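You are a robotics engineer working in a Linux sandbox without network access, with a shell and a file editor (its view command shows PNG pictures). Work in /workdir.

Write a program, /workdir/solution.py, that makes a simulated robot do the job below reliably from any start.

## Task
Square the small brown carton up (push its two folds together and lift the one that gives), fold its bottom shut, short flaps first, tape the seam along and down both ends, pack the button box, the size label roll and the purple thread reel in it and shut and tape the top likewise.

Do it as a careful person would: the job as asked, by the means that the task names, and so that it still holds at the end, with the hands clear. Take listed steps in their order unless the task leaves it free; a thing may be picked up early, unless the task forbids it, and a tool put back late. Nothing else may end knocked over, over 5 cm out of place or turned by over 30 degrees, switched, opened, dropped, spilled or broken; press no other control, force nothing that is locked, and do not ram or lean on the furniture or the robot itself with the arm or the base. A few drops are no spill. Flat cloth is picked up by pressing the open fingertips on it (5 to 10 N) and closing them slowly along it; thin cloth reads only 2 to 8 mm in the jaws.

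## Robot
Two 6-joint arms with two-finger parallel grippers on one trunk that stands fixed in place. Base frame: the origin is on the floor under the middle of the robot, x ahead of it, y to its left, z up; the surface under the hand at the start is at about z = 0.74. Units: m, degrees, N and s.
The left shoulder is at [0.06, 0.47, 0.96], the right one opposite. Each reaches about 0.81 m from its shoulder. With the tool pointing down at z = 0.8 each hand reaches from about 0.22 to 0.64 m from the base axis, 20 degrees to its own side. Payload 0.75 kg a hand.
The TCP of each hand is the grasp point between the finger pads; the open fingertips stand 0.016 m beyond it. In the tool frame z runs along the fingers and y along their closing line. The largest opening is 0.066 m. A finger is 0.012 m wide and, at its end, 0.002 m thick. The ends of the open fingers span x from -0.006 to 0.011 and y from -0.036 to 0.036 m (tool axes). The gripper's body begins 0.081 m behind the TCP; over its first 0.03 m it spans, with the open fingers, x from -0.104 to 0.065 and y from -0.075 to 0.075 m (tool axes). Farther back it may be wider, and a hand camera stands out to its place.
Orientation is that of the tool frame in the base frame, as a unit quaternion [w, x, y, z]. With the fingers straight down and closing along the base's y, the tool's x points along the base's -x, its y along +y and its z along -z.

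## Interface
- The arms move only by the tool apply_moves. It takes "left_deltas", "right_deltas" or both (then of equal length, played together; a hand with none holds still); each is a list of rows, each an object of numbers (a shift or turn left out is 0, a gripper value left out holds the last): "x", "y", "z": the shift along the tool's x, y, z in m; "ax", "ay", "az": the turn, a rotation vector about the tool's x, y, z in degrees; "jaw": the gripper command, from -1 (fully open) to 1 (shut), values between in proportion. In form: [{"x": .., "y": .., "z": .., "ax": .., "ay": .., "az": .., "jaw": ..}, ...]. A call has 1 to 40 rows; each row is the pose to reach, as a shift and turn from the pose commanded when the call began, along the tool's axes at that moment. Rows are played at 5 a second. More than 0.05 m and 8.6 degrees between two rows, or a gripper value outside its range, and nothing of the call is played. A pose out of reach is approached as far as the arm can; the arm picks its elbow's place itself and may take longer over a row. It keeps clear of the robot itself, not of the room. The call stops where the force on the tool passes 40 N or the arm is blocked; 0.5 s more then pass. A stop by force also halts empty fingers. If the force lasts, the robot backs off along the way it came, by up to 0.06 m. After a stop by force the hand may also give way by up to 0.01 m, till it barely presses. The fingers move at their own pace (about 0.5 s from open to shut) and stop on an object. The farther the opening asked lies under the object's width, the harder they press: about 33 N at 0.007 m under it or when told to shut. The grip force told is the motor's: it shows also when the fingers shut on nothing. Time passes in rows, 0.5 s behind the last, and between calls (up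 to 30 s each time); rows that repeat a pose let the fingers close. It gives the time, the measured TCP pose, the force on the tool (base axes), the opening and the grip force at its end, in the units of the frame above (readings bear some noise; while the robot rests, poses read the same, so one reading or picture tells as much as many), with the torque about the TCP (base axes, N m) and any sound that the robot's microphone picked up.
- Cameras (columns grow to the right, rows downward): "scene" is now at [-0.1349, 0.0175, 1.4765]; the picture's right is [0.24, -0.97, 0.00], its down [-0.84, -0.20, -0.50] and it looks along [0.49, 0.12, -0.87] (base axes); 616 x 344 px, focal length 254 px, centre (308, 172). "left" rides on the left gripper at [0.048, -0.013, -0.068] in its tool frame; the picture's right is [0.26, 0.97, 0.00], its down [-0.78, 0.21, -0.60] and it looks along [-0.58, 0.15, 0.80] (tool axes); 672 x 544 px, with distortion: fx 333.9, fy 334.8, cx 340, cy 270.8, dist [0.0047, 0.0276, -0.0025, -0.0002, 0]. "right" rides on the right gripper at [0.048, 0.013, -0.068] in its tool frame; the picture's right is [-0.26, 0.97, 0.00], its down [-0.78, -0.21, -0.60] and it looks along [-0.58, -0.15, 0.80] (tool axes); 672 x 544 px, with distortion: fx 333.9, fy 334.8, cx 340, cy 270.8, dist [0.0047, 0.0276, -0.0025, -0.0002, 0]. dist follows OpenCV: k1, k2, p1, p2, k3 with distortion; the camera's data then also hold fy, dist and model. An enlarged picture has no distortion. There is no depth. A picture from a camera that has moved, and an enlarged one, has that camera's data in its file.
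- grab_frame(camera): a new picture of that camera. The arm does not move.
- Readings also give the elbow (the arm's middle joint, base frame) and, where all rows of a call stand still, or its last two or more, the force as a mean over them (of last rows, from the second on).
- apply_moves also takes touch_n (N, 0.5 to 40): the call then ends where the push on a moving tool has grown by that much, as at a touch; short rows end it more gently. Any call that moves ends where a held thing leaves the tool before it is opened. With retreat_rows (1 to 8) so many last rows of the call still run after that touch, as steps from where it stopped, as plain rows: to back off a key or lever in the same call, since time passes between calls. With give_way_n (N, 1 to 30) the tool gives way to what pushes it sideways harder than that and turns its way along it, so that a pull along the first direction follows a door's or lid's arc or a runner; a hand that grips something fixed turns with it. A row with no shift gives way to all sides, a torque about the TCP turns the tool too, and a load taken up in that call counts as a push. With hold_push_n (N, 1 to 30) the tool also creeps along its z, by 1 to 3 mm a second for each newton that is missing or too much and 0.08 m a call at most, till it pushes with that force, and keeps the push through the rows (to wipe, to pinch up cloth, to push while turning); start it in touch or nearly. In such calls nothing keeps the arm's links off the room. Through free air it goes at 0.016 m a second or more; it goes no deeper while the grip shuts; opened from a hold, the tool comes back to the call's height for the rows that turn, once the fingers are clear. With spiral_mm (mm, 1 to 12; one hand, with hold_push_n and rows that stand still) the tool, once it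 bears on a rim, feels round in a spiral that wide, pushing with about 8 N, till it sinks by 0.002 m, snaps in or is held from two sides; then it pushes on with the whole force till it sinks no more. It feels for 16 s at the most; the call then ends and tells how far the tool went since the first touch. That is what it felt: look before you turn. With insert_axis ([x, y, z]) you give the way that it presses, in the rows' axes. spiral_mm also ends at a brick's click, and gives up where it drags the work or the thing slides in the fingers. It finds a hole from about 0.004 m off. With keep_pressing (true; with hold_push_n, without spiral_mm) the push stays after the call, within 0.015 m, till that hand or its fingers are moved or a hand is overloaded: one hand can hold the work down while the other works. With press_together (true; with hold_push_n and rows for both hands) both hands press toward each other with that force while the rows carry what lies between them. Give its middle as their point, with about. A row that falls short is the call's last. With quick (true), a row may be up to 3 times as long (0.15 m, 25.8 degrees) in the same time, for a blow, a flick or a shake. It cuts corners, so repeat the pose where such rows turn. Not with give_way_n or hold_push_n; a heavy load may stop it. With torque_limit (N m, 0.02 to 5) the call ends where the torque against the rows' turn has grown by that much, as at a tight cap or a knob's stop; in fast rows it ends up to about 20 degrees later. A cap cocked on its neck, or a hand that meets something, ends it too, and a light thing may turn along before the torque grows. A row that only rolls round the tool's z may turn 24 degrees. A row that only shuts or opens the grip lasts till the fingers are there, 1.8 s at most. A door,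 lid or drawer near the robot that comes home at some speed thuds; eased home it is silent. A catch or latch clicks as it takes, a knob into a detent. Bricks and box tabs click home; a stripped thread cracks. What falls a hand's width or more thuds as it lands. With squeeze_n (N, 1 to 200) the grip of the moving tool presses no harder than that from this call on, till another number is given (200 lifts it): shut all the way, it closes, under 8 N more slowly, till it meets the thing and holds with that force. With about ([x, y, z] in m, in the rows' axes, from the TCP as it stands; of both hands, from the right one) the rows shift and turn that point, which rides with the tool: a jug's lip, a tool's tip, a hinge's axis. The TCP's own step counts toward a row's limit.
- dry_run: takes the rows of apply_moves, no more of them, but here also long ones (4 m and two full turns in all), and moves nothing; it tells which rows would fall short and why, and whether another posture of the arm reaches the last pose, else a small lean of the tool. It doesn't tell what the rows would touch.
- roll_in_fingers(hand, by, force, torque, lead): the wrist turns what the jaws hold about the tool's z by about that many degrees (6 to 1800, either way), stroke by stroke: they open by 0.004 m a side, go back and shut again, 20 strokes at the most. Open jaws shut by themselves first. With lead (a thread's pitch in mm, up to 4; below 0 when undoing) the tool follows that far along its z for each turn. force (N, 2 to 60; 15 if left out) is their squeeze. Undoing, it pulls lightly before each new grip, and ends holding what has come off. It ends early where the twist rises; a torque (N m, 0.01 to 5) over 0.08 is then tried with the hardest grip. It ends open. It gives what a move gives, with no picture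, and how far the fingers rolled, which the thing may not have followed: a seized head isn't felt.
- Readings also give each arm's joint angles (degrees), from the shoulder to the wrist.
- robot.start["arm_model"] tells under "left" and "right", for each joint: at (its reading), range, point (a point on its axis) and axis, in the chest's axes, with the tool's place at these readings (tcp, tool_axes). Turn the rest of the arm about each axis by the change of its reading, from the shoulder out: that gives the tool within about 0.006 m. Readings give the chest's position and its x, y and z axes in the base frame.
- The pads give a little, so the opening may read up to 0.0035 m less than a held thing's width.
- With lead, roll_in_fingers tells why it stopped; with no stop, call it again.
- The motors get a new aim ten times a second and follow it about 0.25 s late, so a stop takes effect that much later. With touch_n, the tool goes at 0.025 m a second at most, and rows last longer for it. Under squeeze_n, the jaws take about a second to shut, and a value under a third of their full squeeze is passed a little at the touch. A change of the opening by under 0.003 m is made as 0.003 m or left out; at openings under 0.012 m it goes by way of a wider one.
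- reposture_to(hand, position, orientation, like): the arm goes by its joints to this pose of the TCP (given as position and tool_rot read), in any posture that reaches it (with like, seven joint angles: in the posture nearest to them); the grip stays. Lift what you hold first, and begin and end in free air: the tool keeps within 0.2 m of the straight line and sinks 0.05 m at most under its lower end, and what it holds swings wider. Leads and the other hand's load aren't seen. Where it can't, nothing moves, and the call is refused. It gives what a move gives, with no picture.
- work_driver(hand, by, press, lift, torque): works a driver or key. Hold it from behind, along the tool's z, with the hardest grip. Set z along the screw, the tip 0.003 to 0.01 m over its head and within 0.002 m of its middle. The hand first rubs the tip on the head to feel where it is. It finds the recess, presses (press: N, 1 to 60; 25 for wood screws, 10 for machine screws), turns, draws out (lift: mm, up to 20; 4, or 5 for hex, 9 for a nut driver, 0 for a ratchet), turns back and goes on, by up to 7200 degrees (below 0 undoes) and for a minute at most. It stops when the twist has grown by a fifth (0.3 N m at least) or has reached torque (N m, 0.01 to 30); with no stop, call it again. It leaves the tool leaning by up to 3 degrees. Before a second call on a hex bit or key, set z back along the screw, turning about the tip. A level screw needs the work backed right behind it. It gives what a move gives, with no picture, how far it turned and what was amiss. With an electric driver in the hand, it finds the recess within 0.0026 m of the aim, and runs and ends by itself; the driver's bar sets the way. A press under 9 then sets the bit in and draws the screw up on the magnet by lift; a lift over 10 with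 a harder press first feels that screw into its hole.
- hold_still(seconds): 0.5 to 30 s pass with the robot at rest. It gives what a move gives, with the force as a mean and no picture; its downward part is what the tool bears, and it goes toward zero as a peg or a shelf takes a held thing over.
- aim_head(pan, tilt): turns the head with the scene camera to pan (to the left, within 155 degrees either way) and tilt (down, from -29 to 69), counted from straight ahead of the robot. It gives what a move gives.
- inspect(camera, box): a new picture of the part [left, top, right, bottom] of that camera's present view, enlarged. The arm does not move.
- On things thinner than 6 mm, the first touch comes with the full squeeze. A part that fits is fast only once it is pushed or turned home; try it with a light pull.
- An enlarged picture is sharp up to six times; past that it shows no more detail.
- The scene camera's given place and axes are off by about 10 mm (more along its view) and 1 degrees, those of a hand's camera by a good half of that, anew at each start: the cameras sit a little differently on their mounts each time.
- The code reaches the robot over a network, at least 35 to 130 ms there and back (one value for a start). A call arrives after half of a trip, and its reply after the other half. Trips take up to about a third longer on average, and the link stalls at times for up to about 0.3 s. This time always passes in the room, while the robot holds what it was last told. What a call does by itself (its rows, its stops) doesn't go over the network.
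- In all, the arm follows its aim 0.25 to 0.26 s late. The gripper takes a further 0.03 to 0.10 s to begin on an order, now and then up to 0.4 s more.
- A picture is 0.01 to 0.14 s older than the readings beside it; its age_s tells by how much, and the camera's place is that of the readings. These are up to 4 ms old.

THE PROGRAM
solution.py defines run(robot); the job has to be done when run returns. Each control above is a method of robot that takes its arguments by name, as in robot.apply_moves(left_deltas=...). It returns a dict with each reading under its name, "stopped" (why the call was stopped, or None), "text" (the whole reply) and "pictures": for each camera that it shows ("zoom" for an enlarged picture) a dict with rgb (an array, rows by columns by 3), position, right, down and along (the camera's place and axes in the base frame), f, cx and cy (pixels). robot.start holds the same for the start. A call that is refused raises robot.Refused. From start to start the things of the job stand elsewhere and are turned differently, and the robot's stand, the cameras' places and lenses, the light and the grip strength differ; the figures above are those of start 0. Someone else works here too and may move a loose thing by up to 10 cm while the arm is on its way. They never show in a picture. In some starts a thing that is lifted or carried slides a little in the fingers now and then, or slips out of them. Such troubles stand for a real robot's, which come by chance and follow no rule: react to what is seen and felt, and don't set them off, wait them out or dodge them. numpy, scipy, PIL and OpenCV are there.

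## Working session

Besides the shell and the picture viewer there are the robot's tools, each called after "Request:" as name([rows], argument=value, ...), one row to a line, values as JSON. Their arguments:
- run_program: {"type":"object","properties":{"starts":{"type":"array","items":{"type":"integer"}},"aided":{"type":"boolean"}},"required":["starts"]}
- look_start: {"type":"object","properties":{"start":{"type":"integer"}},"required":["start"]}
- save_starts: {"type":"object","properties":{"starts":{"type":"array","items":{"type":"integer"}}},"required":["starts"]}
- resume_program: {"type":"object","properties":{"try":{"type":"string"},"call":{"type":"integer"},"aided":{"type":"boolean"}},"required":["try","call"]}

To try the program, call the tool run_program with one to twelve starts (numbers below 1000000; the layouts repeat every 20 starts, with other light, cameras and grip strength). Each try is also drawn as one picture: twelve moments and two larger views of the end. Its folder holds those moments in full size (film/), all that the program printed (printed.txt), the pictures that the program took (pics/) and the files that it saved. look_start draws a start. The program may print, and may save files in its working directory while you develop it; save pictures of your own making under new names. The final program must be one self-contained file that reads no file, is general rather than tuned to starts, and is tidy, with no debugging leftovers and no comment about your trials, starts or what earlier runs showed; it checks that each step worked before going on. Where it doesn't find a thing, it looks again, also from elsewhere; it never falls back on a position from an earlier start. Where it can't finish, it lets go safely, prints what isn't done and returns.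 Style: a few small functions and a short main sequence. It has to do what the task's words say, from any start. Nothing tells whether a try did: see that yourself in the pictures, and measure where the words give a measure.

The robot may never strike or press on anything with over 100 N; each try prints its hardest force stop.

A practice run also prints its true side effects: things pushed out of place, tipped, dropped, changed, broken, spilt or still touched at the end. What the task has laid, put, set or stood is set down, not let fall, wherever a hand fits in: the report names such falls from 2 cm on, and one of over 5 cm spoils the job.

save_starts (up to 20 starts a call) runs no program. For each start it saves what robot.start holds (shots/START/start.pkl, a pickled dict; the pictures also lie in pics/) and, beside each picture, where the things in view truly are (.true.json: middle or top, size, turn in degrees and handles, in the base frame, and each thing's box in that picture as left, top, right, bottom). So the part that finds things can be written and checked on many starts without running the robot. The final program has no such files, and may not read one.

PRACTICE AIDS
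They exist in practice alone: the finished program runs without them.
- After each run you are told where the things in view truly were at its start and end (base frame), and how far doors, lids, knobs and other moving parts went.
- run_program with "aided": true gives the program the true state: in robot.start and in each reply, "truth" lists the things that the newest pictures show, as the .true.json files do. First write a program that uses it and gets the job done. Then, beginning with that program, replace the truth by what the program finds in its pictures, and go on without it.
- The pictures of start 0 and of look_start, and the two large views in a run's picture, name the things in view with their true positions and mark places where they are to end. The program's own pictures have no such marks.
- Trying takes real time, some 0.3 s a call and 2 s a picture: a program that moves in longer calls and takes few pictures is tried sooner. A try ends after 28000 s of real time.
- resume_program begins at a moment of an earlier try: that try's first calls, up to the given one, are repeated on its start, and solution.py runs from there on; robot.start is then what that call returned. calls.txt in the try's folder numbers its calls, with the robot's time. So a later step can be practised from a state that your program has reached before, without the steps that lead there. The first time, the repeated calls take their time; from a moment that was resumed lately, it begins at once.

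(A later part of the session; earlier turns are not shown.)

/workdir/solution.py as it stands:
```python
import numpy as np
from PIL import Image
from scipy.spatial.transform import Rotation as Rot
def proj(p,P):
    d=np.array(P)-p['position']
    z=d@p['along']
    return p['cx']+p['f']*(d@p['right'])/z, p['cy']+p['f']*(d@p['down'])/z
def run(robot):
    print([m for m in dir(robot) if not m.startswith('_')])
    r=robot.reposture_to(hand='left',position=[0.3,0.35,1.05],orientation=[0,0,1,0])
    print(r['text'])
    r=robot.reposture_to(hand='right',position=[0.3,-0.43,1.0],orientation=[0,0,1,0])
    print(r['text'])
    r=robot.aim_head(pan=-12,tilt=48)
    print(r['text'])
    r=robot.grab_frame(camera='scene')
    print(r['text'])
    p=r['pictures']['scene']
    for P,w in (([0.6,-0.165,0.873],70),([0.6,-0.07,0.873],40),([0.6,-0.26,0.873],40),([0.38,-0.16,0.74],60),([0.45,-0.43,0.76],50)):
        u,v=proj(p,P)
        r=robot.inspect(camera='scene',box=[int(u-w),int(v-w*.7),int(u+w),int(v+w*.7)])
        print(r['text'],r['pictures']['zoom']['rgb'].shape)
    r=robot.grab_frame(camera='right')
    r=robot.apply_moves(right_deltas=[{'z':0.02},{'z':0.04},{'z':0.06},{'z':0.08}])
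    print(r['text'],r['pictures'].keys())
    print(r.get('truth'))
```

Request:
run_program(starts=[1], aided=true)

```text
start 1: the program ran to its end; ended at 7 s after 11 calls; force stops 0; side effects: none; picture: runs/003_start1/film.png
truly, at the start (base frame, m): small brown carton middle [0.378, -0.118, 0.742], turned -87.0 degrees; button box middle [0.283, 0.024, 0.756], turned 83.0 degrees; small brown carton inside top [0.336, -0.12, 0.808], turned -87.0 degrees; size label roll middle [0.378, 0.09, 0.755], turned 88.0 degrees; purple thread reel middle [0.532, 0.101, 0.769], turned 134.0 degrees; small brown carton back top flap middle [0.467, -0.243, 0.75], turned to 0.0 degrees (shut 90.0, open 0.0); small brown carton back wall middle [0.386, -0.247, 0.75], turned to 178.0 degrees (shut 90.0, open 0.0); carton leaflet middle [0.61, -0.165, 0.873], turned -89.0 degrees; small brown carton back bottom flap middle [0.305, -0.252, 0.75], turned to 0.0 degrees (shut 90.0, open 0.0); small brown carton front top flap middle [0.46, -0.113, 0.742], turned to 0.0 degrees (shut 90.0, open 0.0); small brown carton left top flap middle [0.454, -0.083, 0.748], turned to 0.0 degrees (shut 90.0, open 0.0); small brown carton left wall middle [0.377, -0.088, 0.748], turned to 2.0 degrees (shut 90.0, open 0.0); green thumb knob middle [0.349, 0.21, 0.757], turned -90.0 degrees; small brown carton front bottom flap middle [0.297, -0.123, 0.742], turned to 0.0 degrees (shut 90.0, open 0.0); blue thumb knob middle [0.401, 0.21, 0.757], turned -90.0 degrees; small brown carton left bottom flap middle [0.299, -0.092, 0.748], turned to 0.0 degrees (shut 90.0, open 0.0)
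truly, at the end (base frame, m): small brown carton middle [0.378, -0.118, 0.742], turned -87.0 degrees; button box middle [0.283, 0.024, 0.756], turned 83.0 degrees; small brown carton inside top [0.336, -0.12, 0.808], turned -87.0 degrees; size label roll middle [0.378, 0.09, 0.755], turned 88.0 degrees; purple thread reel middle [0.532, 0.101, 0.769], turned 134.0 degrees; small brown carton right bottom flap middle [0.311, -0.282, 0.744], turned to -0.0 degrees (shut 90.0, open 0.0); small brown carton back bottom flap middle [0.305, -0.252, 0.75], turned to 0.0 degrees (shut 90.0, open 0.0); small brown carton right wall middle [0.388, -0.278, 0.744], turned to 2.0 degrees (shut 90.0, open 0.0); small brown carton back wall middle [0.386, -0.247, 0.75], turned to 178.0 degrees (shut 90.0, open 0.0); red tape gun middle [0.503, -0.476, 0.769], turned 1.0 degrees; small brown carton back top flap middle [0.467, -0.243, 0.75], turned to 0.0 degrees (shut 90.0, open 0.0); tension spring middle [0.349, 0.26, 0.757], turned -90.0 degrees; tension spring middle [0.401, 0.26, 0.757], turned -90.0 degrees; eyelet bar middle [0.362, 0.44, 0.75], turned -88.0 degrees; green thumb knob middle [0.349, 0.21, 0.757], turned -90.0 degrees; blue thumb knob middle [0.401, 0.21, 0.757], turned -90.0 degrees
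truly, parts that move: small brown carton back top flap turns from 90 (shut) to 0 (open) degrees: 0 at the start, 0 to 0 on the way, 0 at the end; small brown carton back wall turns from 90 (shut) to 0 (open) degrees: 178 at the start, 178 to 178 on the way, 178 at the end; small brown carton back bottom flap turns from 90 (shut) to 0 (open) degrees: 0 at the start, 0 to 0 on the way, 0 at the end; small brown carton front top flap turns from 90 (shut) to 0 (open) degrees: 0 at the start, 0 to 0 on the way, 0 at the end; small brown carton left top flap turns from 90 (shut) to 0 (open) degrees: 0 at the start, 0 to 0 on the way, 0 at the end; small brown carton left wall turns from 90 (shut) to 0 (open) degrees: 2 at the start, 2 to 2 on the way, 2 at the end; small brown carton front bottom flap turns from 90 (shut) to 0 (open) degrees: 0 at the start, 0 to 0 on the way, 0 at the end; small brown carton left bottom flap turns from 90 (shut) to 0 (open) degrees: 0 at the start, 0 to 0 on the way, 0 at the end
p_z': [0.74, 0.772]}, {'name': 'small brown carton inside', 'top': [0.336, -0.12, 0.808], 'size': [0.178, 0.118], 'yaw': -87.0}, {'name': 'size label roll', 'centre': [0.378, 0.09, 0.755], 'size': [0.05, 0.05, 0.03], 'yaw': 88.0, 'tilt': 0, 'foot_top_z': [0.74, 0.77]}, {'name': 'purple thread reel', 'centre': [0.532, 0.101, 0.769], 'size': [0.044, 0.044, 0.058], 'yaw': 134.0, 'tilt': 0, 'foot_top_z': [0.74, 0.798]}, {'name': 'small brown carton right bottom flap', 'centre': [0.311, -0.282, 0.744], 'handles': [[0.285, -0.263, 0.743]], 'moves': 'turns', 'axis': [-0.06, 1.0, -0.03], 'pivot': [0.344, -0.28, 0.744], 'now': -0.0, 'shut_open': [90.0, 0.0]}, {'name': 'small brown carton back bottom flap', 'centre': [0.305, -0.252, 0.75], 'handles': [[0.282, -0.284, 0.75]],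 'moves': 'turns', 'axis': [0.06, -1.0, 0.0], 'pivot': [0.338, -0.25, 0.75], 'now': 0.0, 'shut_open': [90.0, 0.0]}, {'name': 'small brown carton right wall', 'centre': [0.388, -0.278, 0.744], 'moves': 'turns', 'axis': [-1.0, -0.06, 0.0], 'pivot': [0.384, -0.213, 0.743], 'now': 2.0, 'shut_open': [90.0, 0.0]}, {'name': 'small brown carton back wall', 'centre': [0.386, -0.247, 0.75], 'moves': 'turns', 'axis': [-1.0, -0.06, 0.0], 'pivot': [0.392, -0.342, 0.748], 'now': 178.0, 'shut_open': [90.0, 0.0]}, {'name': 'red tape gun', 'centre': [0.503, -0.476, 0.769], 'size': [0.307, 0.125, 0.058], 'yaw': 1.0, 'tilt': 0, 'foot_top_z': [0.74, 0.798], 'handles': [[0.41, -0.495, 0.769]]}, {'name': 'small brown carton right top flap', 'centre': [0.465, -0.273, 0.744], 'handles': [[0.49, -0.271, 0.744]], 'moves': 'turns', 'axis': [0.06, -1.0, 0.03], 'pivot': [0.432, -0.275, 0.744], 'now': -0.0, 'shut_open': [90.0, 0.0]}, {'name': 'small brown carton back top flap', 'centre': [0.467, -0.243, 0.75], 'handles': [[0.492, -0.241, 0.75]], 'moves': 'turns', 'axis': [-0.06, 1.0, 0.0], 'pivot': [0.434, -0.245, 0.75], 'now': 0.0, 'shut_open': [90.0, 0.0]}, {'name': 'tension spring', 'centre': [0.349, 0.26, 0.757], 'size': [0.015, 0.015, 0.018], 'yaw': -90.0, 'tilt': 0, 'foot_top_z': [0.748, 0.766]}, {'name': 'tension spring', 'centre': [0.401, 0.26, 0.757], 'size': [0.015, 0.015, 0.018], 'yaw': -90.0, 'tilt': 0, 'foot_top_z': [0.748, 0.766]}, {'name': 'eyelet bar', 'centre': [0.362, 0.44, 0.75], 'size': [0.19, 0.012, 0.02], 'yaw': -88.0, 'tilt': 0, 'foot_top_z': [0.74, 0.76]}, {'name': 'green thumb knob', 'centre': [0.349, 0.21, 0.757], 'size': [0.026, 0.024, 0.018], 'yaw': -90.0, 'tilt': 0, 'foot_top_z': [0.748, 0.766]}]
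```

```bash
cd /workdir; ls -R runs/003_start1; cut -c1-1500 runs/003_start1/printed.txt | head -120; cat runs/003_start1/calls.txt | cut -c1-300
```

```text
runs/003_start1:
calls.txt
film
film.png
pics
printed.txt
solution.py

runs/003_start1/film:
00_0s.png
01_0s.png
02_0s.png
03_5s.png
04_5s.png
05_5s.png
06_5s.png
07_5s.png
08_5s.png
09_7s.png
10_7s.png
11_7s.png

runs/003_start1/pics:
000_left.json
000_left.png
000_right.json
000_right.png
000_scene.json
000_scene.png
004_scene.json
004_scene.png
005_zoom.json
005_zoom.png
006_zoom.json
006_zoom.png
007_zoom.json
007_zoom.png
008_zoom.json
008_zoom.png
009_zoom.json
009_zoom.png
010_right.json
010_right.png
['Refused', 'start']
clock: 1.7
left_position: [0.3002, 0.3482, 1.0453]
left_tool_rot: [-0.009, 0.0, 1.0, 0.006]
left_ft_force: [5.1, -4.8, 3.1]
left_ft_torque: [-0.01, 0.1, 0.14]
left_width: 0.066
left_gripper_force: 0.1
left_joint angles: [27.0, -16.1, 0.0, 109.8, -0.1, 87.5, 26.9]
left_elbow: [0.037, 0.4819, 1.265]
right_position: [0.4273, -0.2204, 0.9773]
right_tool_rot: [-0.01, -0.003, 1.0, -0.006]
right_ft_force: [0.1, 0.4, -0.3]
right_ft_torque: [-0.08, 0.05, -0.04]
right_width: 0.066
right_gripper_force: 0.1
right_joint angles: [34.1, 18.7, 0.0, 80.5, 0.1, 82.1, 33.8]
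right_elbow: [0.1859, -0.3841, 1.2249]
chest position: [-0.0001, -0.0001, 0.96]
chest axes: [[1.0, 0.0001, 0.0], [-0.0001, 1.0, 0.0], [0.0, 0.0, 1.0]]
head pan, tilt: [-2.6, 54.9]
clock: 3.4
left_position: [0.3, 0.3486, 1.0448]
left_tool_rot: [-0.009, 0.001, 1.0, 0.006]
left_ft_force: [5.7, -4.6, 2.0]
left_ft_torque: [0.0, 0.12, 0.13]
left_width: 0.066
left_gripper_force: 0.0
left_joint angles: [26.9, -16.1, 0.0, 110.0, -0.1, 87.4, 26.9]
left_elbow: [0.037, 0.4819, 1.265]
right_position: [0.3001, -0.4284, 0.9965]
right_tool_rot: [-0.008, -0.001, 1.0, -0.001]
right_ft_force: [6.3, 2.7, 3.0]
right_ft_torque: [0.02, 0.11, -0.07]
right_width: 0.066
right_gripper_force: 0.0
right_joint angles: [9.8, -19.8, 0.0, 122.6, 0.1, 78.2, 9.6]
right_elbow: [0.0151, -0.478, 1.262]
chest position: [-0.0001, -0.0001, 0.96]
chest axes: [[1.0, -0.0001, 0.0], [0.0001, 1.0, 0.0], [0.0, 0.0, 1.0]]
head pan, tilt: [-2.6, 54.9]
clock: 4.7
left_position: [0.2999, 0.3487, 1.0447]
left_tool_rot: [-0.009, 0.0, 1.0, 0.006]
left_ft_force: [4.3, -3.9, 2.8]
left_ft_torque: [0.03, 0.09, 0.11]
left_width: 0.066
left_gripper_force: 0.2
left_joint angles: [26.9, -16.1, 0.0, 110.0, -0.1, 87.4, 26.8]
left_elbow: [0.037, 0.4819, 1.265]
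right_position: [0.2996, -0.4285, 0.9961]
right_tool_rot: [-0.008, -0.001, 1.0, -0.001]
right_ft_force: [7.2, 2.5, 2.7]
right_ft_torque: [0.01, 0.09, -0.07]
right_width: 0.066
right_gripper_force: 0.1
right_joint angles: [9.8, -19.9, 0.0, 122.7, 0.1, 78.1, 9.6]
right_elbow: [0.0151, -0.478, 1.262]
chest position: [-0.0001, -0.0001, 0.96]
chest axes: [[1.0, 0.0, 0.0], [0.0, 1.0, 0.0], [0.0, 0.0, 1.0]]
head pan, tilt: [-12.0, 48.1]
taken
3.51 times; it has an f, cx and cy of its own (344, 616, 3)
6.14 times; it has an f, cx and cy of its own (344, 616, 3)
6.14 times; it has an f, cx and cy of its own (344, 616, 3)
4.10 times; it has an f, cx and cy of its own (344, 616, 3)
4.91 times; it has an f, cx and cy of its own (344, 616, 3)
clock: 6.9
left_position: [0.2997, 0.3488, 1.0446]
left_tool_rot: [-0.009, 0.0, 1.0, 0.006]
left_ft_force: [4.8, -3.5, 2.1]
left_ft_torque: [0.01, 0.08, 0.09]
left_width: 0.066
left_gripper_force: 0.1
left_joint angles: [26.9, -16.2, 0.0, 110.0, -0.1, 87.4, 26.8]
left_elbow: [0.037, 0.4819, 1.265]
right_position: [0.299, -0.4299, 0.9193]
right_tool_rot: [-0.002, -0.001, 1.0, 0.0]
right_ft_force: [1.8, -0.1, 3.9]
right_ft_torque: [0.02, 0.06, 0.01]
right_width: 0.066
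right_gripper_force: 0.1
right_joint angles: [9.5, -14.8, 0.0, 134.0, 0.1, 61.0, 9.3]
right_elbow: [0.041, -0.473, 1.265]
right joints allow a turn about the tool's z of: [160.0, -180.0]
chest position: [-0.0001, -0.0001, 0.96]
chest axes: [[1.0, 0.0, 0.0], [0.0, 1.0, 0.0], [0.0, 0.0, 1.0]]
head pan, tilt: [-12.0, 48.0] dict_keys([])
[{'name': 'small brown carton', 'centre': [0.378, -0.118, 0.742], 'size': [0.19, 0.096, 0.004], 'yaw': -87.0, 'tilt': 0, 'foot_top_z': [0.74, 0.743]}, {'name': 'button box', 'centre': [0.283, 0.024, 0.756], 'size': [0.075, 0.048, 0.032], 'yaw': 83.0, 'tilt': 0, 'foot_top_z': [0.74, 0.772]}, {'name': 'small brown carton inside', 'top': [0.336, -0.12, 0.808], 'size': [0.178, 0.118], 'yaw': -87.0}, {'name': 'size label roll', 'centre': [0.378, 0.09, 0.755], 'size': [0.05, 0.05, 0.03], 'yaw': 88.0, 'tilt': 0, 'foot_top_z': [0.74, 0.77]}, {'name': 'purple thread reel', 'centre': [0.532, 0.101, 0.769], 'size': [0.044, 0.044, 0.058], 'yaw': 134.0, 'tilt': 0, 'foot_top_z': [0.74, 0.798]}, {'name': 'small brown carton right bottom flap', 'centre': [0.311, -0.282, 0.744], 'handles': [[0.285, -0.263, 0.743]], 'moves': 'turns', 'axis': [-0.06, 1.0, -0.03], 'pivot': [0.344, -0.28, 0.744], 'now': -0.0, 'shut_open': [90.0, 0.0]}, {'name': 'small brown carton back bottom flap', 'centre': [0.305, -0.252, 0.75], 'handles': [[0.282, -0.284, 0.75]], 'moves': 'turns', 'axis': [0.06, -1.0, 0.0], 'pivot': [0.338, -0.25, 0.75], 'now': 0.0, 'shut_open': [90.0, 0.0]}, {'name': 'small brown carton right wall', 'centre': [0.388, -0.278, 0.744], 'moves': 'turns', 'axis': [-1.0, -0.06, 0.0], 'pivot': [0.384, -0.213, 0.743], 'now': 2.0, 'shut_open': [90.0, 0.0]}, {'name': 'small brown carton back wall', 'centre': [0.386, -0.247, 0.75], 'moves': 'turns', 'axis': [-1.0, -0.06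, 0.0], 'pivot': [0.392, -0.342, 
1 1.7 s reposture_to
2 3.4 s reposture_to
3 4.7 s aim_head
4 4.8 s grab_frame
5 4.9 s inspect
6 5.0 s inspect
7 5.1 s inspect
8 5.2 s inspect
9 5.3 s inspect
10 5.5 s grab_frame
11 6.9 s apply_moves
```

```bash
cd /workdir; cat > mont.py <<'E'
import sys
from PIL import Image, ImageDraw
def mont(files,out,cols=2,scale=1.0):
    ims=[Image.open(f).convert('RGB') for f in files]
    ims=[im.resize((int(im.width*scale),int(im.height*scale)),Image.LANCZOS) for im in ims]
    w=max(i.width for i in ims);h=max(i.height for i in ims)
    rows=(len(ims)+cols-1)//cols
    W=Image.new('RGB',(w*cols,h*rows))
    for i,im in enumerate(ims):
        ImageDraw.Draw(im).text((3,3),files[i].split('/')[-1],fill=(255,255,0))
        W.paste(im,((i%cols)*w,(i//cols)*h))
    W.save(out)
if __name__=='__main__':
    mont(sys.argv[3:],'/tmp/m.png',int(sys.argv[1]),float(sys.argv[2]))
E
python3 mont.py 2 1.4 runs/003_start1/pics/00[4-9]*.png
```

```text
(no output)
```

View /tmp/m.png

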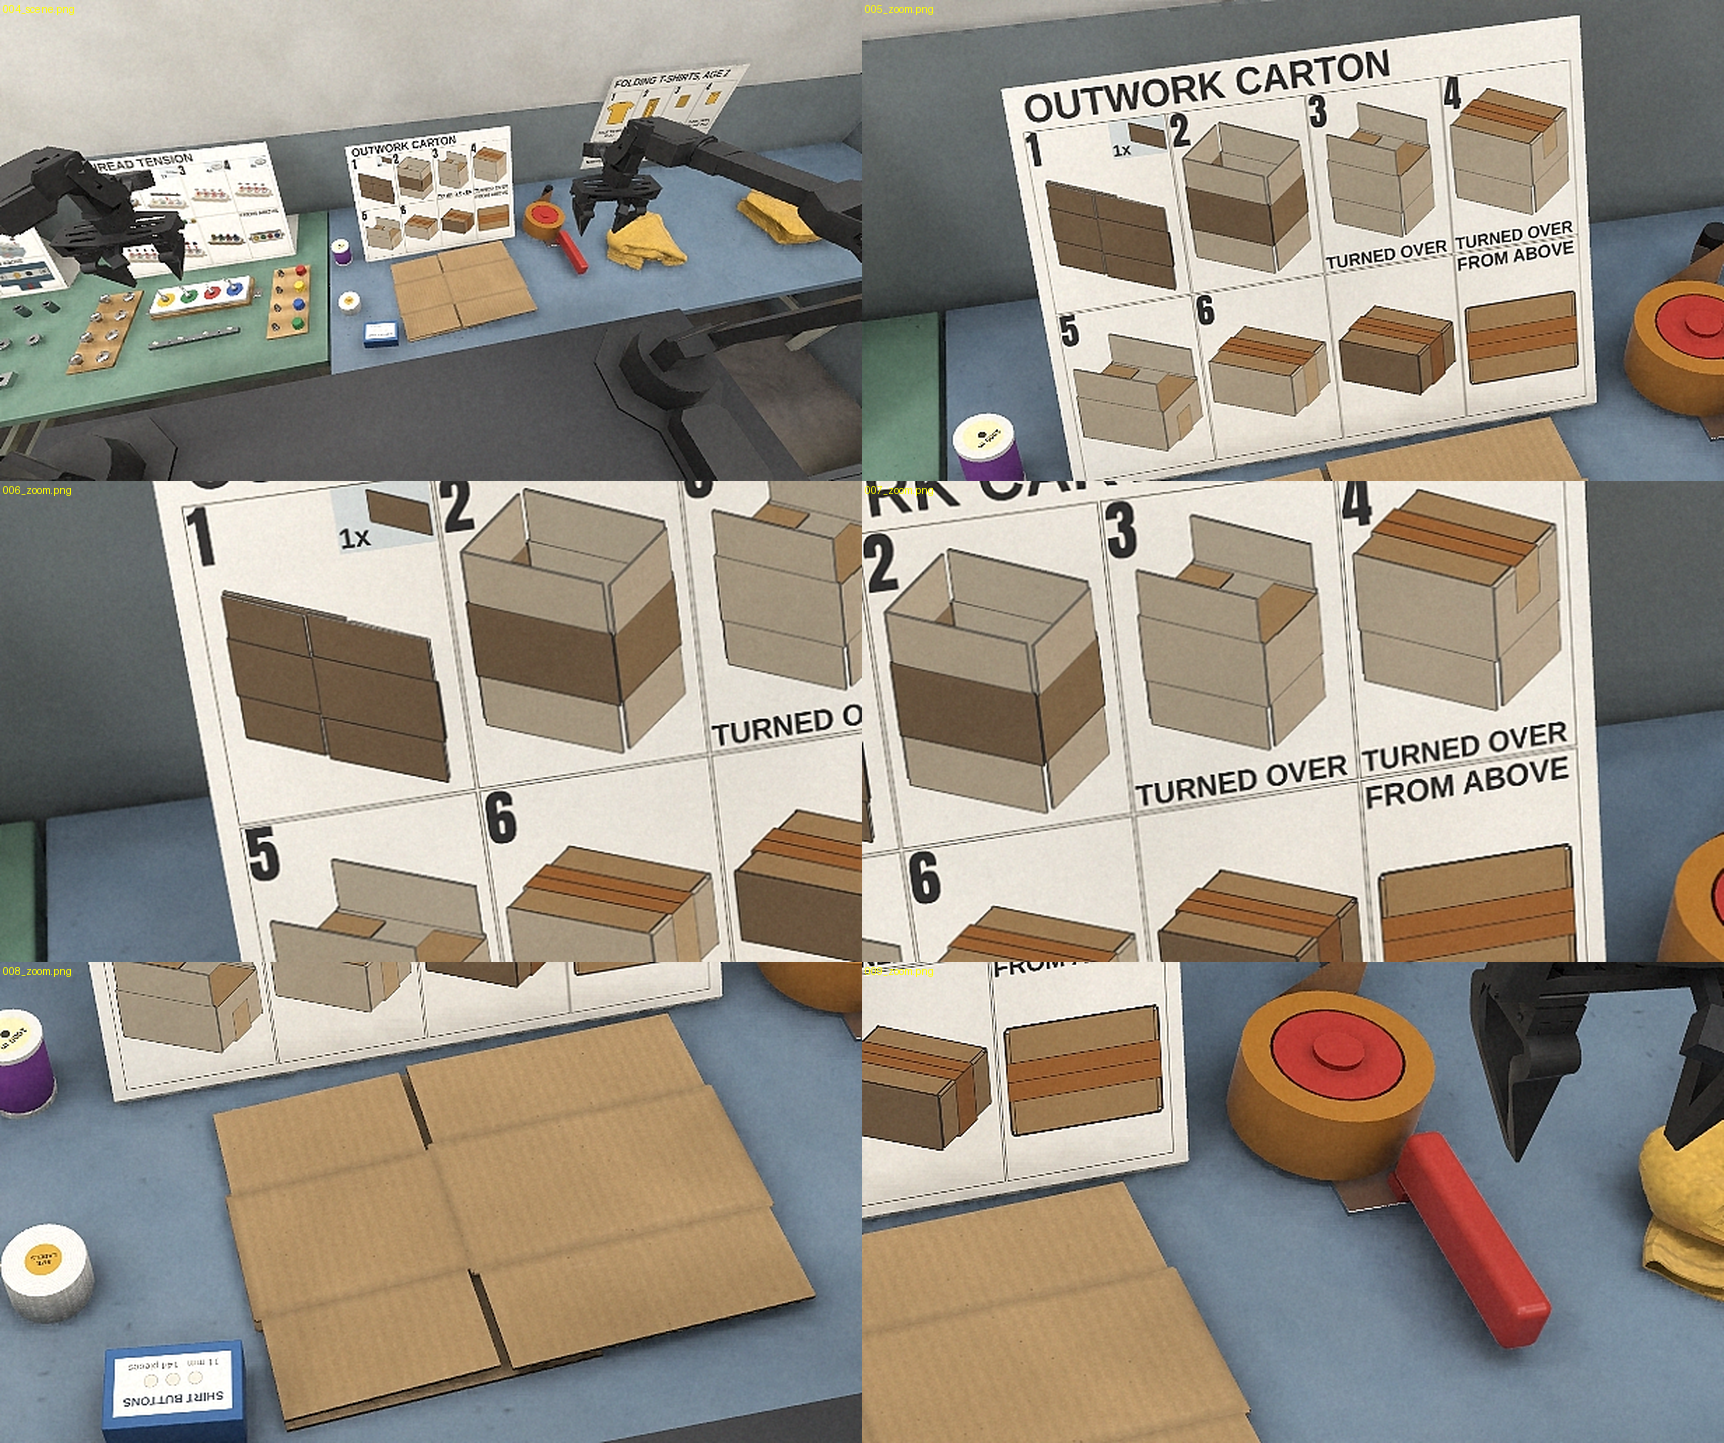

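View /workdir/runs/003_start1/film.png

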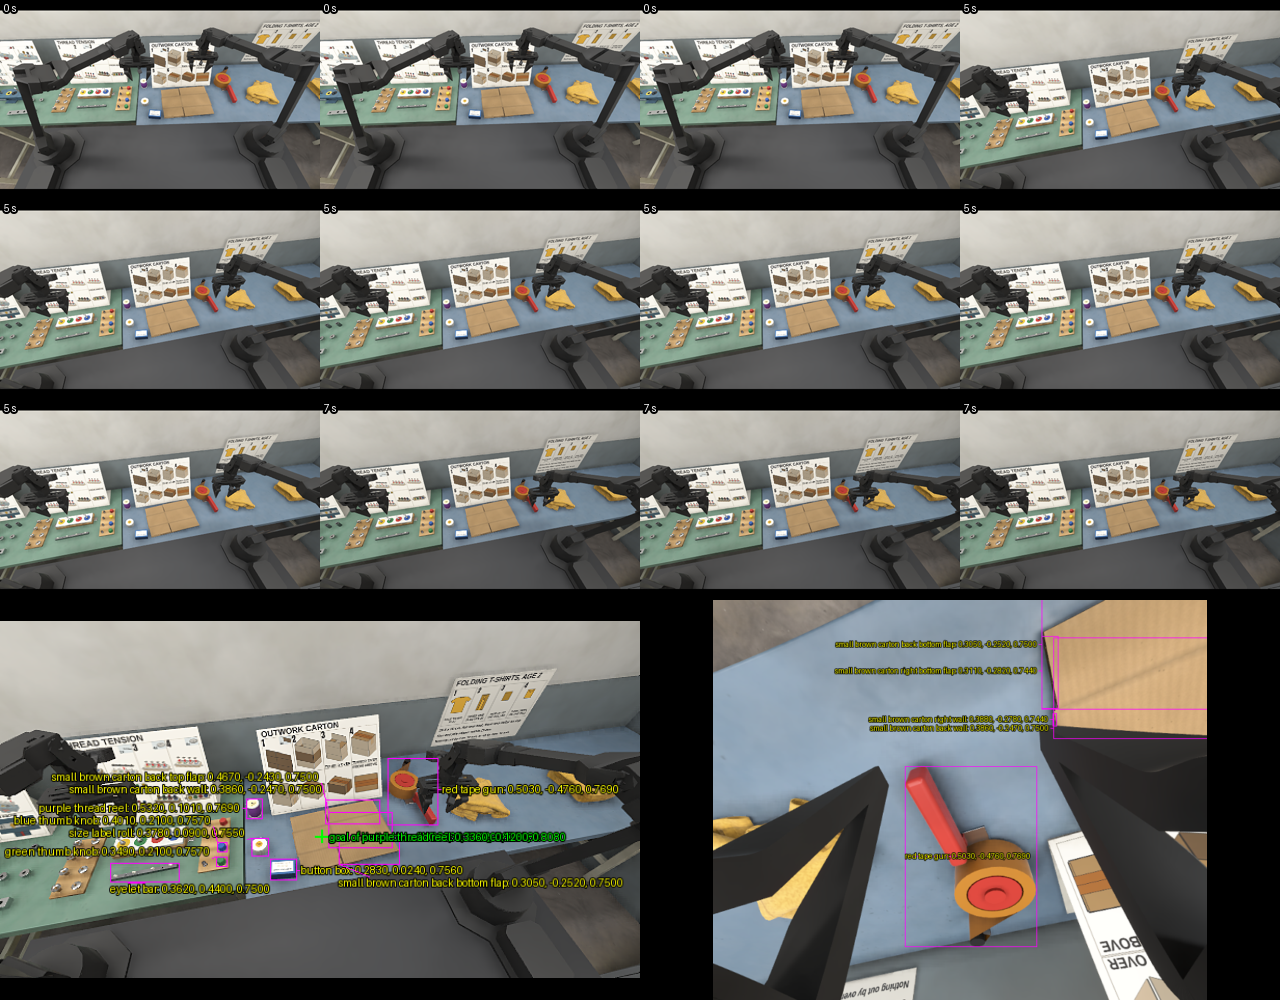

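View /workdir/runs/003_start1/pics/010_right.png

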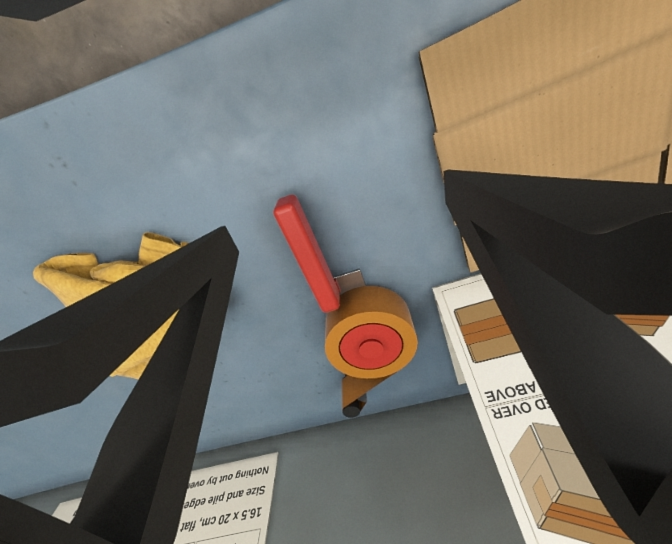

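```bash
cd /workdir; mkdir -p dev; cat > dev/base.py <<'E'
import numpy as np
import cv2
from scipy.spatial.transform import Rotation as Rot, Slerp

X, Y, Z = np.eye(3)
TABLE = 0.74


def unit(v):
    v = np.asarray(v, float)
    return v / np.linalg.norm(v)


def rot(axis, deg):
    return Rot.from_rotvec(unit(axis) * np.radians(deg)).as_matrix()


def frame(z, y):
    """Tool axes with the fingers along z and the closing line as near to y as can be."""
    z = unit(z)
    y = unit(np.asarray(y, float) - z * (z @ y))
    return np.column_stack([np.cross(y, z), y, z])


def quat_of(R):
    x, y, z, w = Rot.from_matrix(R).as_quat()
    return [float(w), float(x), float(y), float(z)]


def mat_of(q):
    return Rot.from_quat([q[1], q[2], q[3], q[0]]).as_matrix()


def turn_between(A, B):
    return np.degrees(Rot.from_matrix(A.T @ B).as_rotvec())


DOWN = frame(-Z, Y)


class Arm:
    def __init__(self, rig, name):
        self.rig, self.name = rig, name
        self.p, self.R = self.pos.copy(), self.axes.copy()
        self.jaw = -1.0

    pos = property(lambda s: np.array(s.rig.last[s.name + '_position']))
    axes = property(lambda s: mat_of(s.rig.last[s.name + '_tool_rot']))
    force = property(lambda s: np.array(s.rig.last[s.name + '_ft_force']))
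    width = property(lambda s: s.rig.last[s.name + '_width'])
    joints = property(lambda s: np.array(s.rig.last[s.name + '_joint angles']))


class Rig:
    def __init__(self, robot):
        self.robot, self.last = robot, robot.start
        self.L, self.R = Arm(self, 'left'), Arm(self, 'right')
        self.n = 0

    def call(self, name, **kw):
        r = getattr(self.robot, name)(**kw)
        self.n += 1
        if 'left_position' in r:
            self.last = r
        return r

    def jump(self, arm, p, R, like=None):
        kw = {} if like is None else {'like': [float(a) for a in like]}
        r = self.call('reposture_to', hand=arm.name, position=[float(a) for a in p], orientation=quat_of(R), **kw)
        arm.p, arm.R = np.array(p, float), R
        return r

    def play(self, paths, step=0.03, turn=7.0, **kw):
        """paths: {arm: [(p, R, jaw), ...]}, of equal lengths; None keeps a value."""
        arms = list(paths)
        cur = {a: (a.p, a.R, a.jaw) for a in arms}
        rows = {a: [] for a in arms}
        for k in range(len(paths[arms[0]])):
            nxt = {}
            for a in arms:
                w = tuple(paths[a][k]) + (None,) * (3 - len(paths[a][k]))
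                nxt[a] = tuple(c if v is None else v for v, c in zip(w, cur[a]))
            n = max(1, *[int(np.ceil(max(np.linalg.norm(nxt[a][0] - cur[a][0]) / step,
                                         np.linalg.norm(turn_between(cur[a][1], nxt[a][1])) / turn) - 1e-6)) for a in arms])
            for a in arms:
                (p0, R0, j0), (p1, R1, j1) = cur[a], nxt[a]
                v = np.radians(turn_between(R0, R1))
                for t in np.arange(1, n + 1) / n:
                    rows[a].append((p0 + (np.asarray(p1) - p0) * t, R0 @ Rot.from_rotvec(v * t).as_matrix(), j1))
            cur = {a: rows[a][-1] for a in arms}
        total = len(rows[arms[0]])
        i = 0
        while i < total:
            n = 1
            while n < 40 and i + n < total and all(np.linalg.norm(turn_between(a.R, rows[a][i + n][1])) < 170 for a in arms):
                n += 1
            args = {}
            for a in arms:
                args[a.name + '_deltas'] = [dict(zip(('x', 'y', 'z', 'ax', 'ay', 'az', 'jaw'), map(float, (*(a.R.T @ (p - a.p)), *turn_between(a.R, R), j))))
                                            for p, R, j in rows[a][i:i + n]]
            r = self.call('apply_moves', **args, **kw)
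            for a in arms:
                a.p, a.R, a.jaw = rows[a][i + n - 1]
            if r['stopped']:
                print('STOPPED', self.n, r['stopped'])
                for a in arms:
                    a.p, a.R = a.pos, a.axes
                return r
            i += n
        return r

    def move(self, arm, p=None, R=None, jaw=None, **kw):
        return self.play({arm: [(p, R, jaw)]}, **kw)

    def look(self, cam):
        return self.call('grab_frame', camera=cam)['pictures'][cam]

    def zoom(self, cam, box):
        return self.call('inspect', camera=cam, box=[float(b) for b in box])['pictures']['zoom']


def project(pic, P):
    d = np.asarray(P, float) - pic['position']
    z = d @ pic['along']
    return np.stack([pic['cx'] + pic['f'] * (d @ pic['right']) / z, pic['cy'] + pic.get('fy', pic['f']) * (d @ pic['down']) / z], -1)
E
cat > dev/dbg.py <<'E'

# ---- debugging helpers
def truth(r):
    return {t['name'].replace('small brown carton', 'c').strip(): t for t in (r.get('truth') or [])}

def extra(r):
    skip = ('clock', 'left_', 'right_', 'chest', 'head', 'left joints', 'right joints')
    return ' | '.join(l for l in r['text'].split('\n') if not l.startswith(skip))

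def show(g, tag='', r=None):
    r = r or g.last
    s = '#%d %s t=%.1f' % (g.n, tag, g.last['clock'])
    for a in (g.L, g.R):
        s += '\n    %s p=%s e=%s r=%s F=%s w=%.3f q=%s' % (a.name[0], a.pos.round(3), ((a.pos - a.p) * 1000).round(0), (a.R @ turn_between(a.R, a.axes)).round(0), a.force.round(0), a.width, a.joints[[0,1,3,4,5,6]].round(0))
    e = extra(r)
    if e: s += '\n    ' + e
    print(s)

def carton(r):
    t = truth(r)
    c = t.get('c')
    s = ''
    if c: s = 'carton %s yaw %s tilt %s z %s;' % (c['centre'], c['yaw'], c['tilt'], c['foot_top_z'])
    s += ' '.join('%s=%s' % (''.join(w[0] if w not in ('back','bottom') else w[:2] for w in k.split()[1:]), v['now']) for k, v in t.items() if 'now' in v and k.startswith('c '))
    print('    ', s)
    return t

def snap(g, P, half=0.2, cam='scene'):
    """zoomed scene picture about point P"""
    if not hasattr(g, 'view') or g.view[0] != tuple(g.last['head pan, tilt']):
        g.view = (tuple(g.last['head pan, tilt']), g.look('scene'))
    pic = g.view[1]
    u, v = project(pic, P)
    w = pic['f'] * half / ((np.asarray(P) - pic['position']) @ pic['along'])
    r = g.call('inspect', camera='scene', box=[int(max(0,u - w)), int(max(0,v - w * .56)), int(min(616,u + w)), int(min(344,v + w * .56))])
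    print('  pic', g.n)
    carton(r)
    return r
np.set_printoptions(suppress=True, linewidth=200)
E
cat > mk.sh <<'E'
#!/bin/bash
cd /workdir; cat dev/base.py dev/dbg.py "$@" > solution.py
E
chmod +x mk.sh
cat > dev/e1.py <<'E'

def run(robot):
    g = Rig(robot)
    g.jump(g.L, [0.3, 0.35, 1.05], DOWN)
    G = np.array([0.53, -0.476, 0.769])
    # camera straight above the gun
    def cam_at(C, along, right):
        # tool pose that puts the right camera at C looking along
        Rc = np.column_stack([[-0.26, 0.97, 0.0], [-0.78, -0.21, -0.60], [-0.58, -0.15, 0.80]])
        u,_,vt = np.linalg.svd(Rc); Rc = u@vt
        a = unit(along); r_ = unit(np.array(right) - a * (a @ right))
        R = np.column_stack([r_, np.cross(a, r_), a]) @ Rc.T
        return np.array(C) - R @ [0.048, 0.013, -0.068], R
    for C, T in (([0.50, -0.476, 1.0], [0.53, -0.476, 0.769]), ([0.56, -0.476, 0.97], [0.6, -0.476, 0.769])):
        p, R = cam_at(C, np.array(T) - C, Y)
        g.jump(g.R, p, R); show(g)
        r = g.call('grab_frame', camera='right'); print(truth(r).get('red tape gun'))
    g.jump(g.R, [0.33, -0.49, 0.95], DOWN)
    g.move(g.R, np.array([0.41, -0.495, 0.85]), rot(Z, 12) @ DOWN); show(g)
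    g.look('right')
    g.move(g.R, np.array([0.41, -0.495, 0.772])); show(g)
    g.look('right')
    g.play({g.R: [(None, None, 1.0)] * 4}); show(g)
    g.move(g.R, np.array([0.41, -0.495, 0.90]), step=0.015); show(g)
    r = g.call('grab_frame', camera='right'); print(truth(r).get('red tape gun'))
    g.move(g.R, np.array([0.30, -0.40, 1.05]), step=0.02); show(g)
    g.call('aim_head', pan=-25, tilt=35)
    for R in (rot(Z, 45) @ DOWN, rot(Z, 90) @ DOWN, rot(Z, 90) @ rot(X, 45) @ DOWN, rot(Z, 90) @ rot(X, 90) @ DOWN):
        g.move(g.R, None, R); show(g)
        r = snap(g, g.R.p - 0.11 * R[:, 0], 0.2); print(truth(r).get('red tape gun'))
    g.look('right')
E
./mk.sh dev/e1.py
```

```text
(no output)
```

Request:
run_program(starts=[1], aided=true)

```text
start 1: the program crashed; ended at 4 s after 4 calls; force stops 0; side effects: none; picture: runs/004_start1/film.png
truly, at the start (base frame, m): small brown carton middle [0.378, -0.118, 0.742], turned -87.0 degrees; button box middle [0.283, 0.024, 0.756], turned 83.0 degrees; small brown carton inside top [0.336, -0.12, 0.808], turned -87.0 degrees; size label roll middle [0.378, 0.09, 0.755], turned 88.0 degrees; purple thread reel middle [0.532, 0.101, 0.769], turned 134.0 degrees; small brown carton back top flap middle [0.467, -0.243, 0.75], turned to 0.0 degrees (shut 90.0, open 0.0); small brown carton back wall middle [0.386, -0.247, 0.75], turned to 178.0 degrees (shut 90.0, open 0.0); carton leaflet middle [0.61, -0.165, 0.873], turned -89.0 degrees; small brown carton back bottom flap middle [0.305, -0.252, 0.75], turned to 0.0 degrees (shut 90.0, open 0.0); small brown carton front top flap middle [0.46, -0.113, 0.742], turned to 0.0 degrees (shut 90.0, open 0.0); small brown carton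 left top flap middle [0.454, -0.083, 0.748], turned to 0.0 degrees (shut 90.0, open 0.0); small brown carton left wall middle [0.377, -0.088, 0.748], turned to 2.0 degrees (shut 90.0, open 0.0); green thumb knob middle [0.349, 0.21, 0.757], turned -90.0 degrees; small brown carton front bottom flap middle [0.297, -0.123, 0.742], turned to 0.0 degrees (shut 90.0, open 0.0); blue thumb knob middle [0.401, 0.21, 0.757], turned -90.0 degrees; small brown carton left bottom flap middle [0.299, -0.092, 0.748], turned to 0.0 degrees (shut 90.0, open 0.0)
truly, at the end (base frame, m): small brown carton middle [0.378, -0.118, 0.742], turned -87.0 degrees; button box middle [0.283, 0.024, 0.756], turned 83.0 degrees; small brown carton inside top [0.336, -0.12, 0.808], turned -87.0 degrees; size label roll middle [0.378, 0.09, 0.755], turned 88.0 degrees; purple thread reel middle [0.532, 0.101, 0.769], turned 134.0 degrees; red tape gun middle [0.503, -0.476, 0.769], turned 1.0 degrees; small brown carton right top flap middle [0.465, -0.273, 0.744], turned to -0.0 degrees (shut 90.0, open 0.0); yellow t-shirt middle [0.436, -0.707, 0.763], its own corners (two of the hem, then the upper outer ends) [[0.347, -0.727, 0.742], [0.417, -0.786, 0.755], [0.491, -0.795, 0.751], [0.401, -0.606, 0.741]], the middle of its top edge [0.543, -0.74, 0.754], 24% lying open; small brown carton right wall middle [0.388, -0.278, 0.744], turned to 2.0 degrees (shut 90.0, open 0.0); small brown carton back top flap middle [0.467, -0.243, 0.75], turned to 0.0 degrees (shut 90.0, open 0.0); tension spring middle [0.349, 0.26, 0.757], turned -90.0 degrees; small brown carton back wall middle [0.386, -0.247, 0.75], turned to 178.0 degrees (shut 90.0, open 0.0); tension spring middle [0.401, 0.26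, 0.757], turned -90.0 degrees; eyelet bar middle [0.362, 0.44, 0.75], turned -88.0 degrees; green thumb knob middle [0.349, 0.21, 0.757], turned -90.0 degrees; small brown carton right bottom flap middle [0.311, -0.282, 0.744], turned to -0.0 degrees (shut 90.0, open 0.0)
truly, parts that move: small brown carton back top flap turns from 90 (shut) to 0 (open) degrees: 0 at the start, 0 to 0 on the way, 0 at the end; small brown carton back wall turns from 90 (shut) to 0 (open) degrees: 178 at the start, 178 to 178 on the way, 178 at the end; small brown carton back bottom flap turns from 90 (shut) to 0 (open) degrees: 0 at the start, 0 to 0 on the way, 0 at the end; small brown carton front top flap turns from 90 (shut) to 0 (open) degrees: 0 at the start, 0 to 0 on the way, 0 at the end; small brown carton left top flap turns from 90 (shut) to 0 (open) degrees: 0 at the start, 0 to 0 on the way, 0 at the end; small brown carton left wall turns from 90 (shut) to 0 (open) degrees: 2 at the start, 2 to 2 on the way, 2 at the end; small brown carton front bottom flap turns from 90 (shut) to 0 (open) degrees: 0 at the start, 0 to 0 on the way, 0 at the end; small brown carton left bottom flap turns from 90 (shut) to 0 (open) degrees: 0 at the start, 0 to 0 on the way, 0 at the end
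#2  t=3.3
    l p=[0.3   0.349 1.044] e=[ 0. -1. -6.] r=[1. 1. 0.] F=[ 5. -3.  2.] w=0.066 q=[ 27. -16. 110.  -0.  87.  27.]
    r p=[ 0.506 -0.478  0.909] e=[-4. -2. -8.] r=[-0.  1. -0.] F=[-16.   0.  -1.] w=0.066 q=[ -1.  44.  55.  -1. 111. -15.]
{'name': 'red tape gun', 'centre': [0.503, -0.476, 0.769], 'size': [0.307, 0.125, 0.058], 'yaw': 1.0, 'tilt': 0, 'foot_top_z': [0.74, 0.798], 'handles': [[0.41, -0.495, 0.769]]}
Traceback (most recent call last):
  File "solution.py", line 180, in run
    g.jump(g.R, p, R); show(g)
    ~~~~~~^^^^^^^^^^^
  File "solution.py", line 69, in jump
    r = self.call('reposture_to', hand=arm.name, position=[float(a) for a in p], orientation=quat_of(R), **kw)
  File "solution.py", line 61, in call
    r = getattr(self.robot, name)(**kw)
Refused: it found no way there; nothing moved
```

```bash
cd /workdir; python3 - <<'E'
import re
s=open('dev/e1.py').read()
s=s.replace(", ([0.56, -0.476, 0.97], [0.6, -0.476, 0.769]))",",)")
open('dev/e1.py','w').write(s)
import pickle,numpy as np
for st in (0,1,5):
    d=pickle.load(open(f'shots/{st}/start.pkl','rb'))
    for h in ('left','right'):
        m=d['arm_model'][h]; P=np.array(m['point'])
        print(h,np.linalg.norm(P[3]-P[1]),np.linalg.norm(P[5]-P[3]),np.linalg.norm(np.array(m['tcp'])-P[5]),m['at'], np.degrees(np.arctan2(np.hypot(*(P[3]-P[1])[:2]),(P[3]-P[1])[2])), np.degrees(np.arctan2(np.hypot(*(P[5]-P[3])[:2]),(P[5]-P[3])[2])))
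E
./mk.sh dev/e1.py
```

```text
left 0.3058678963212713 0.30002951521475346 0.19975029411743053 [52.73, 21.06, 0.0, 66.28, 0.04, 93.94, 52.53] 32.278419743486495 87.34460622266143
right 0.3058355440428728 0.2999997499998958 0.1997394552911367 [40.56, 8.49, 0.0, 94.42, -0.01, 78.23, 40.34] 19.719528919037007 102.9049024433956
left 0.3058442904485876 0.30009685103312894 0.1997468898381149 [53.55, 24.67, 0.0, 63.18, 0.1, 93.39, 53.13] 35.88293949526064 87.86115118143678
right 0.30585364146924915 0.29991905574671307 0.1997511952404791 [34.15, 18.72, 0.0, 80.5, -0.02, 82.13, 33.82] 29.953893257895594 99.20940266230066
left 0.3058643817118953 0.2999676315871431 0.1997510951158967 [62.07, 27.02, 0.0, 56.22, 0.04, 98.08, 61.75] 38.25014448425067 83.24180909202853
right 0.30583940230127316 0.300025348929053 0.1997381786239176 [40.6, 7.7, 0.0, 88.7, 0.04, 84.73, 40.27] 18.929000832199343 96.41085655880099
```

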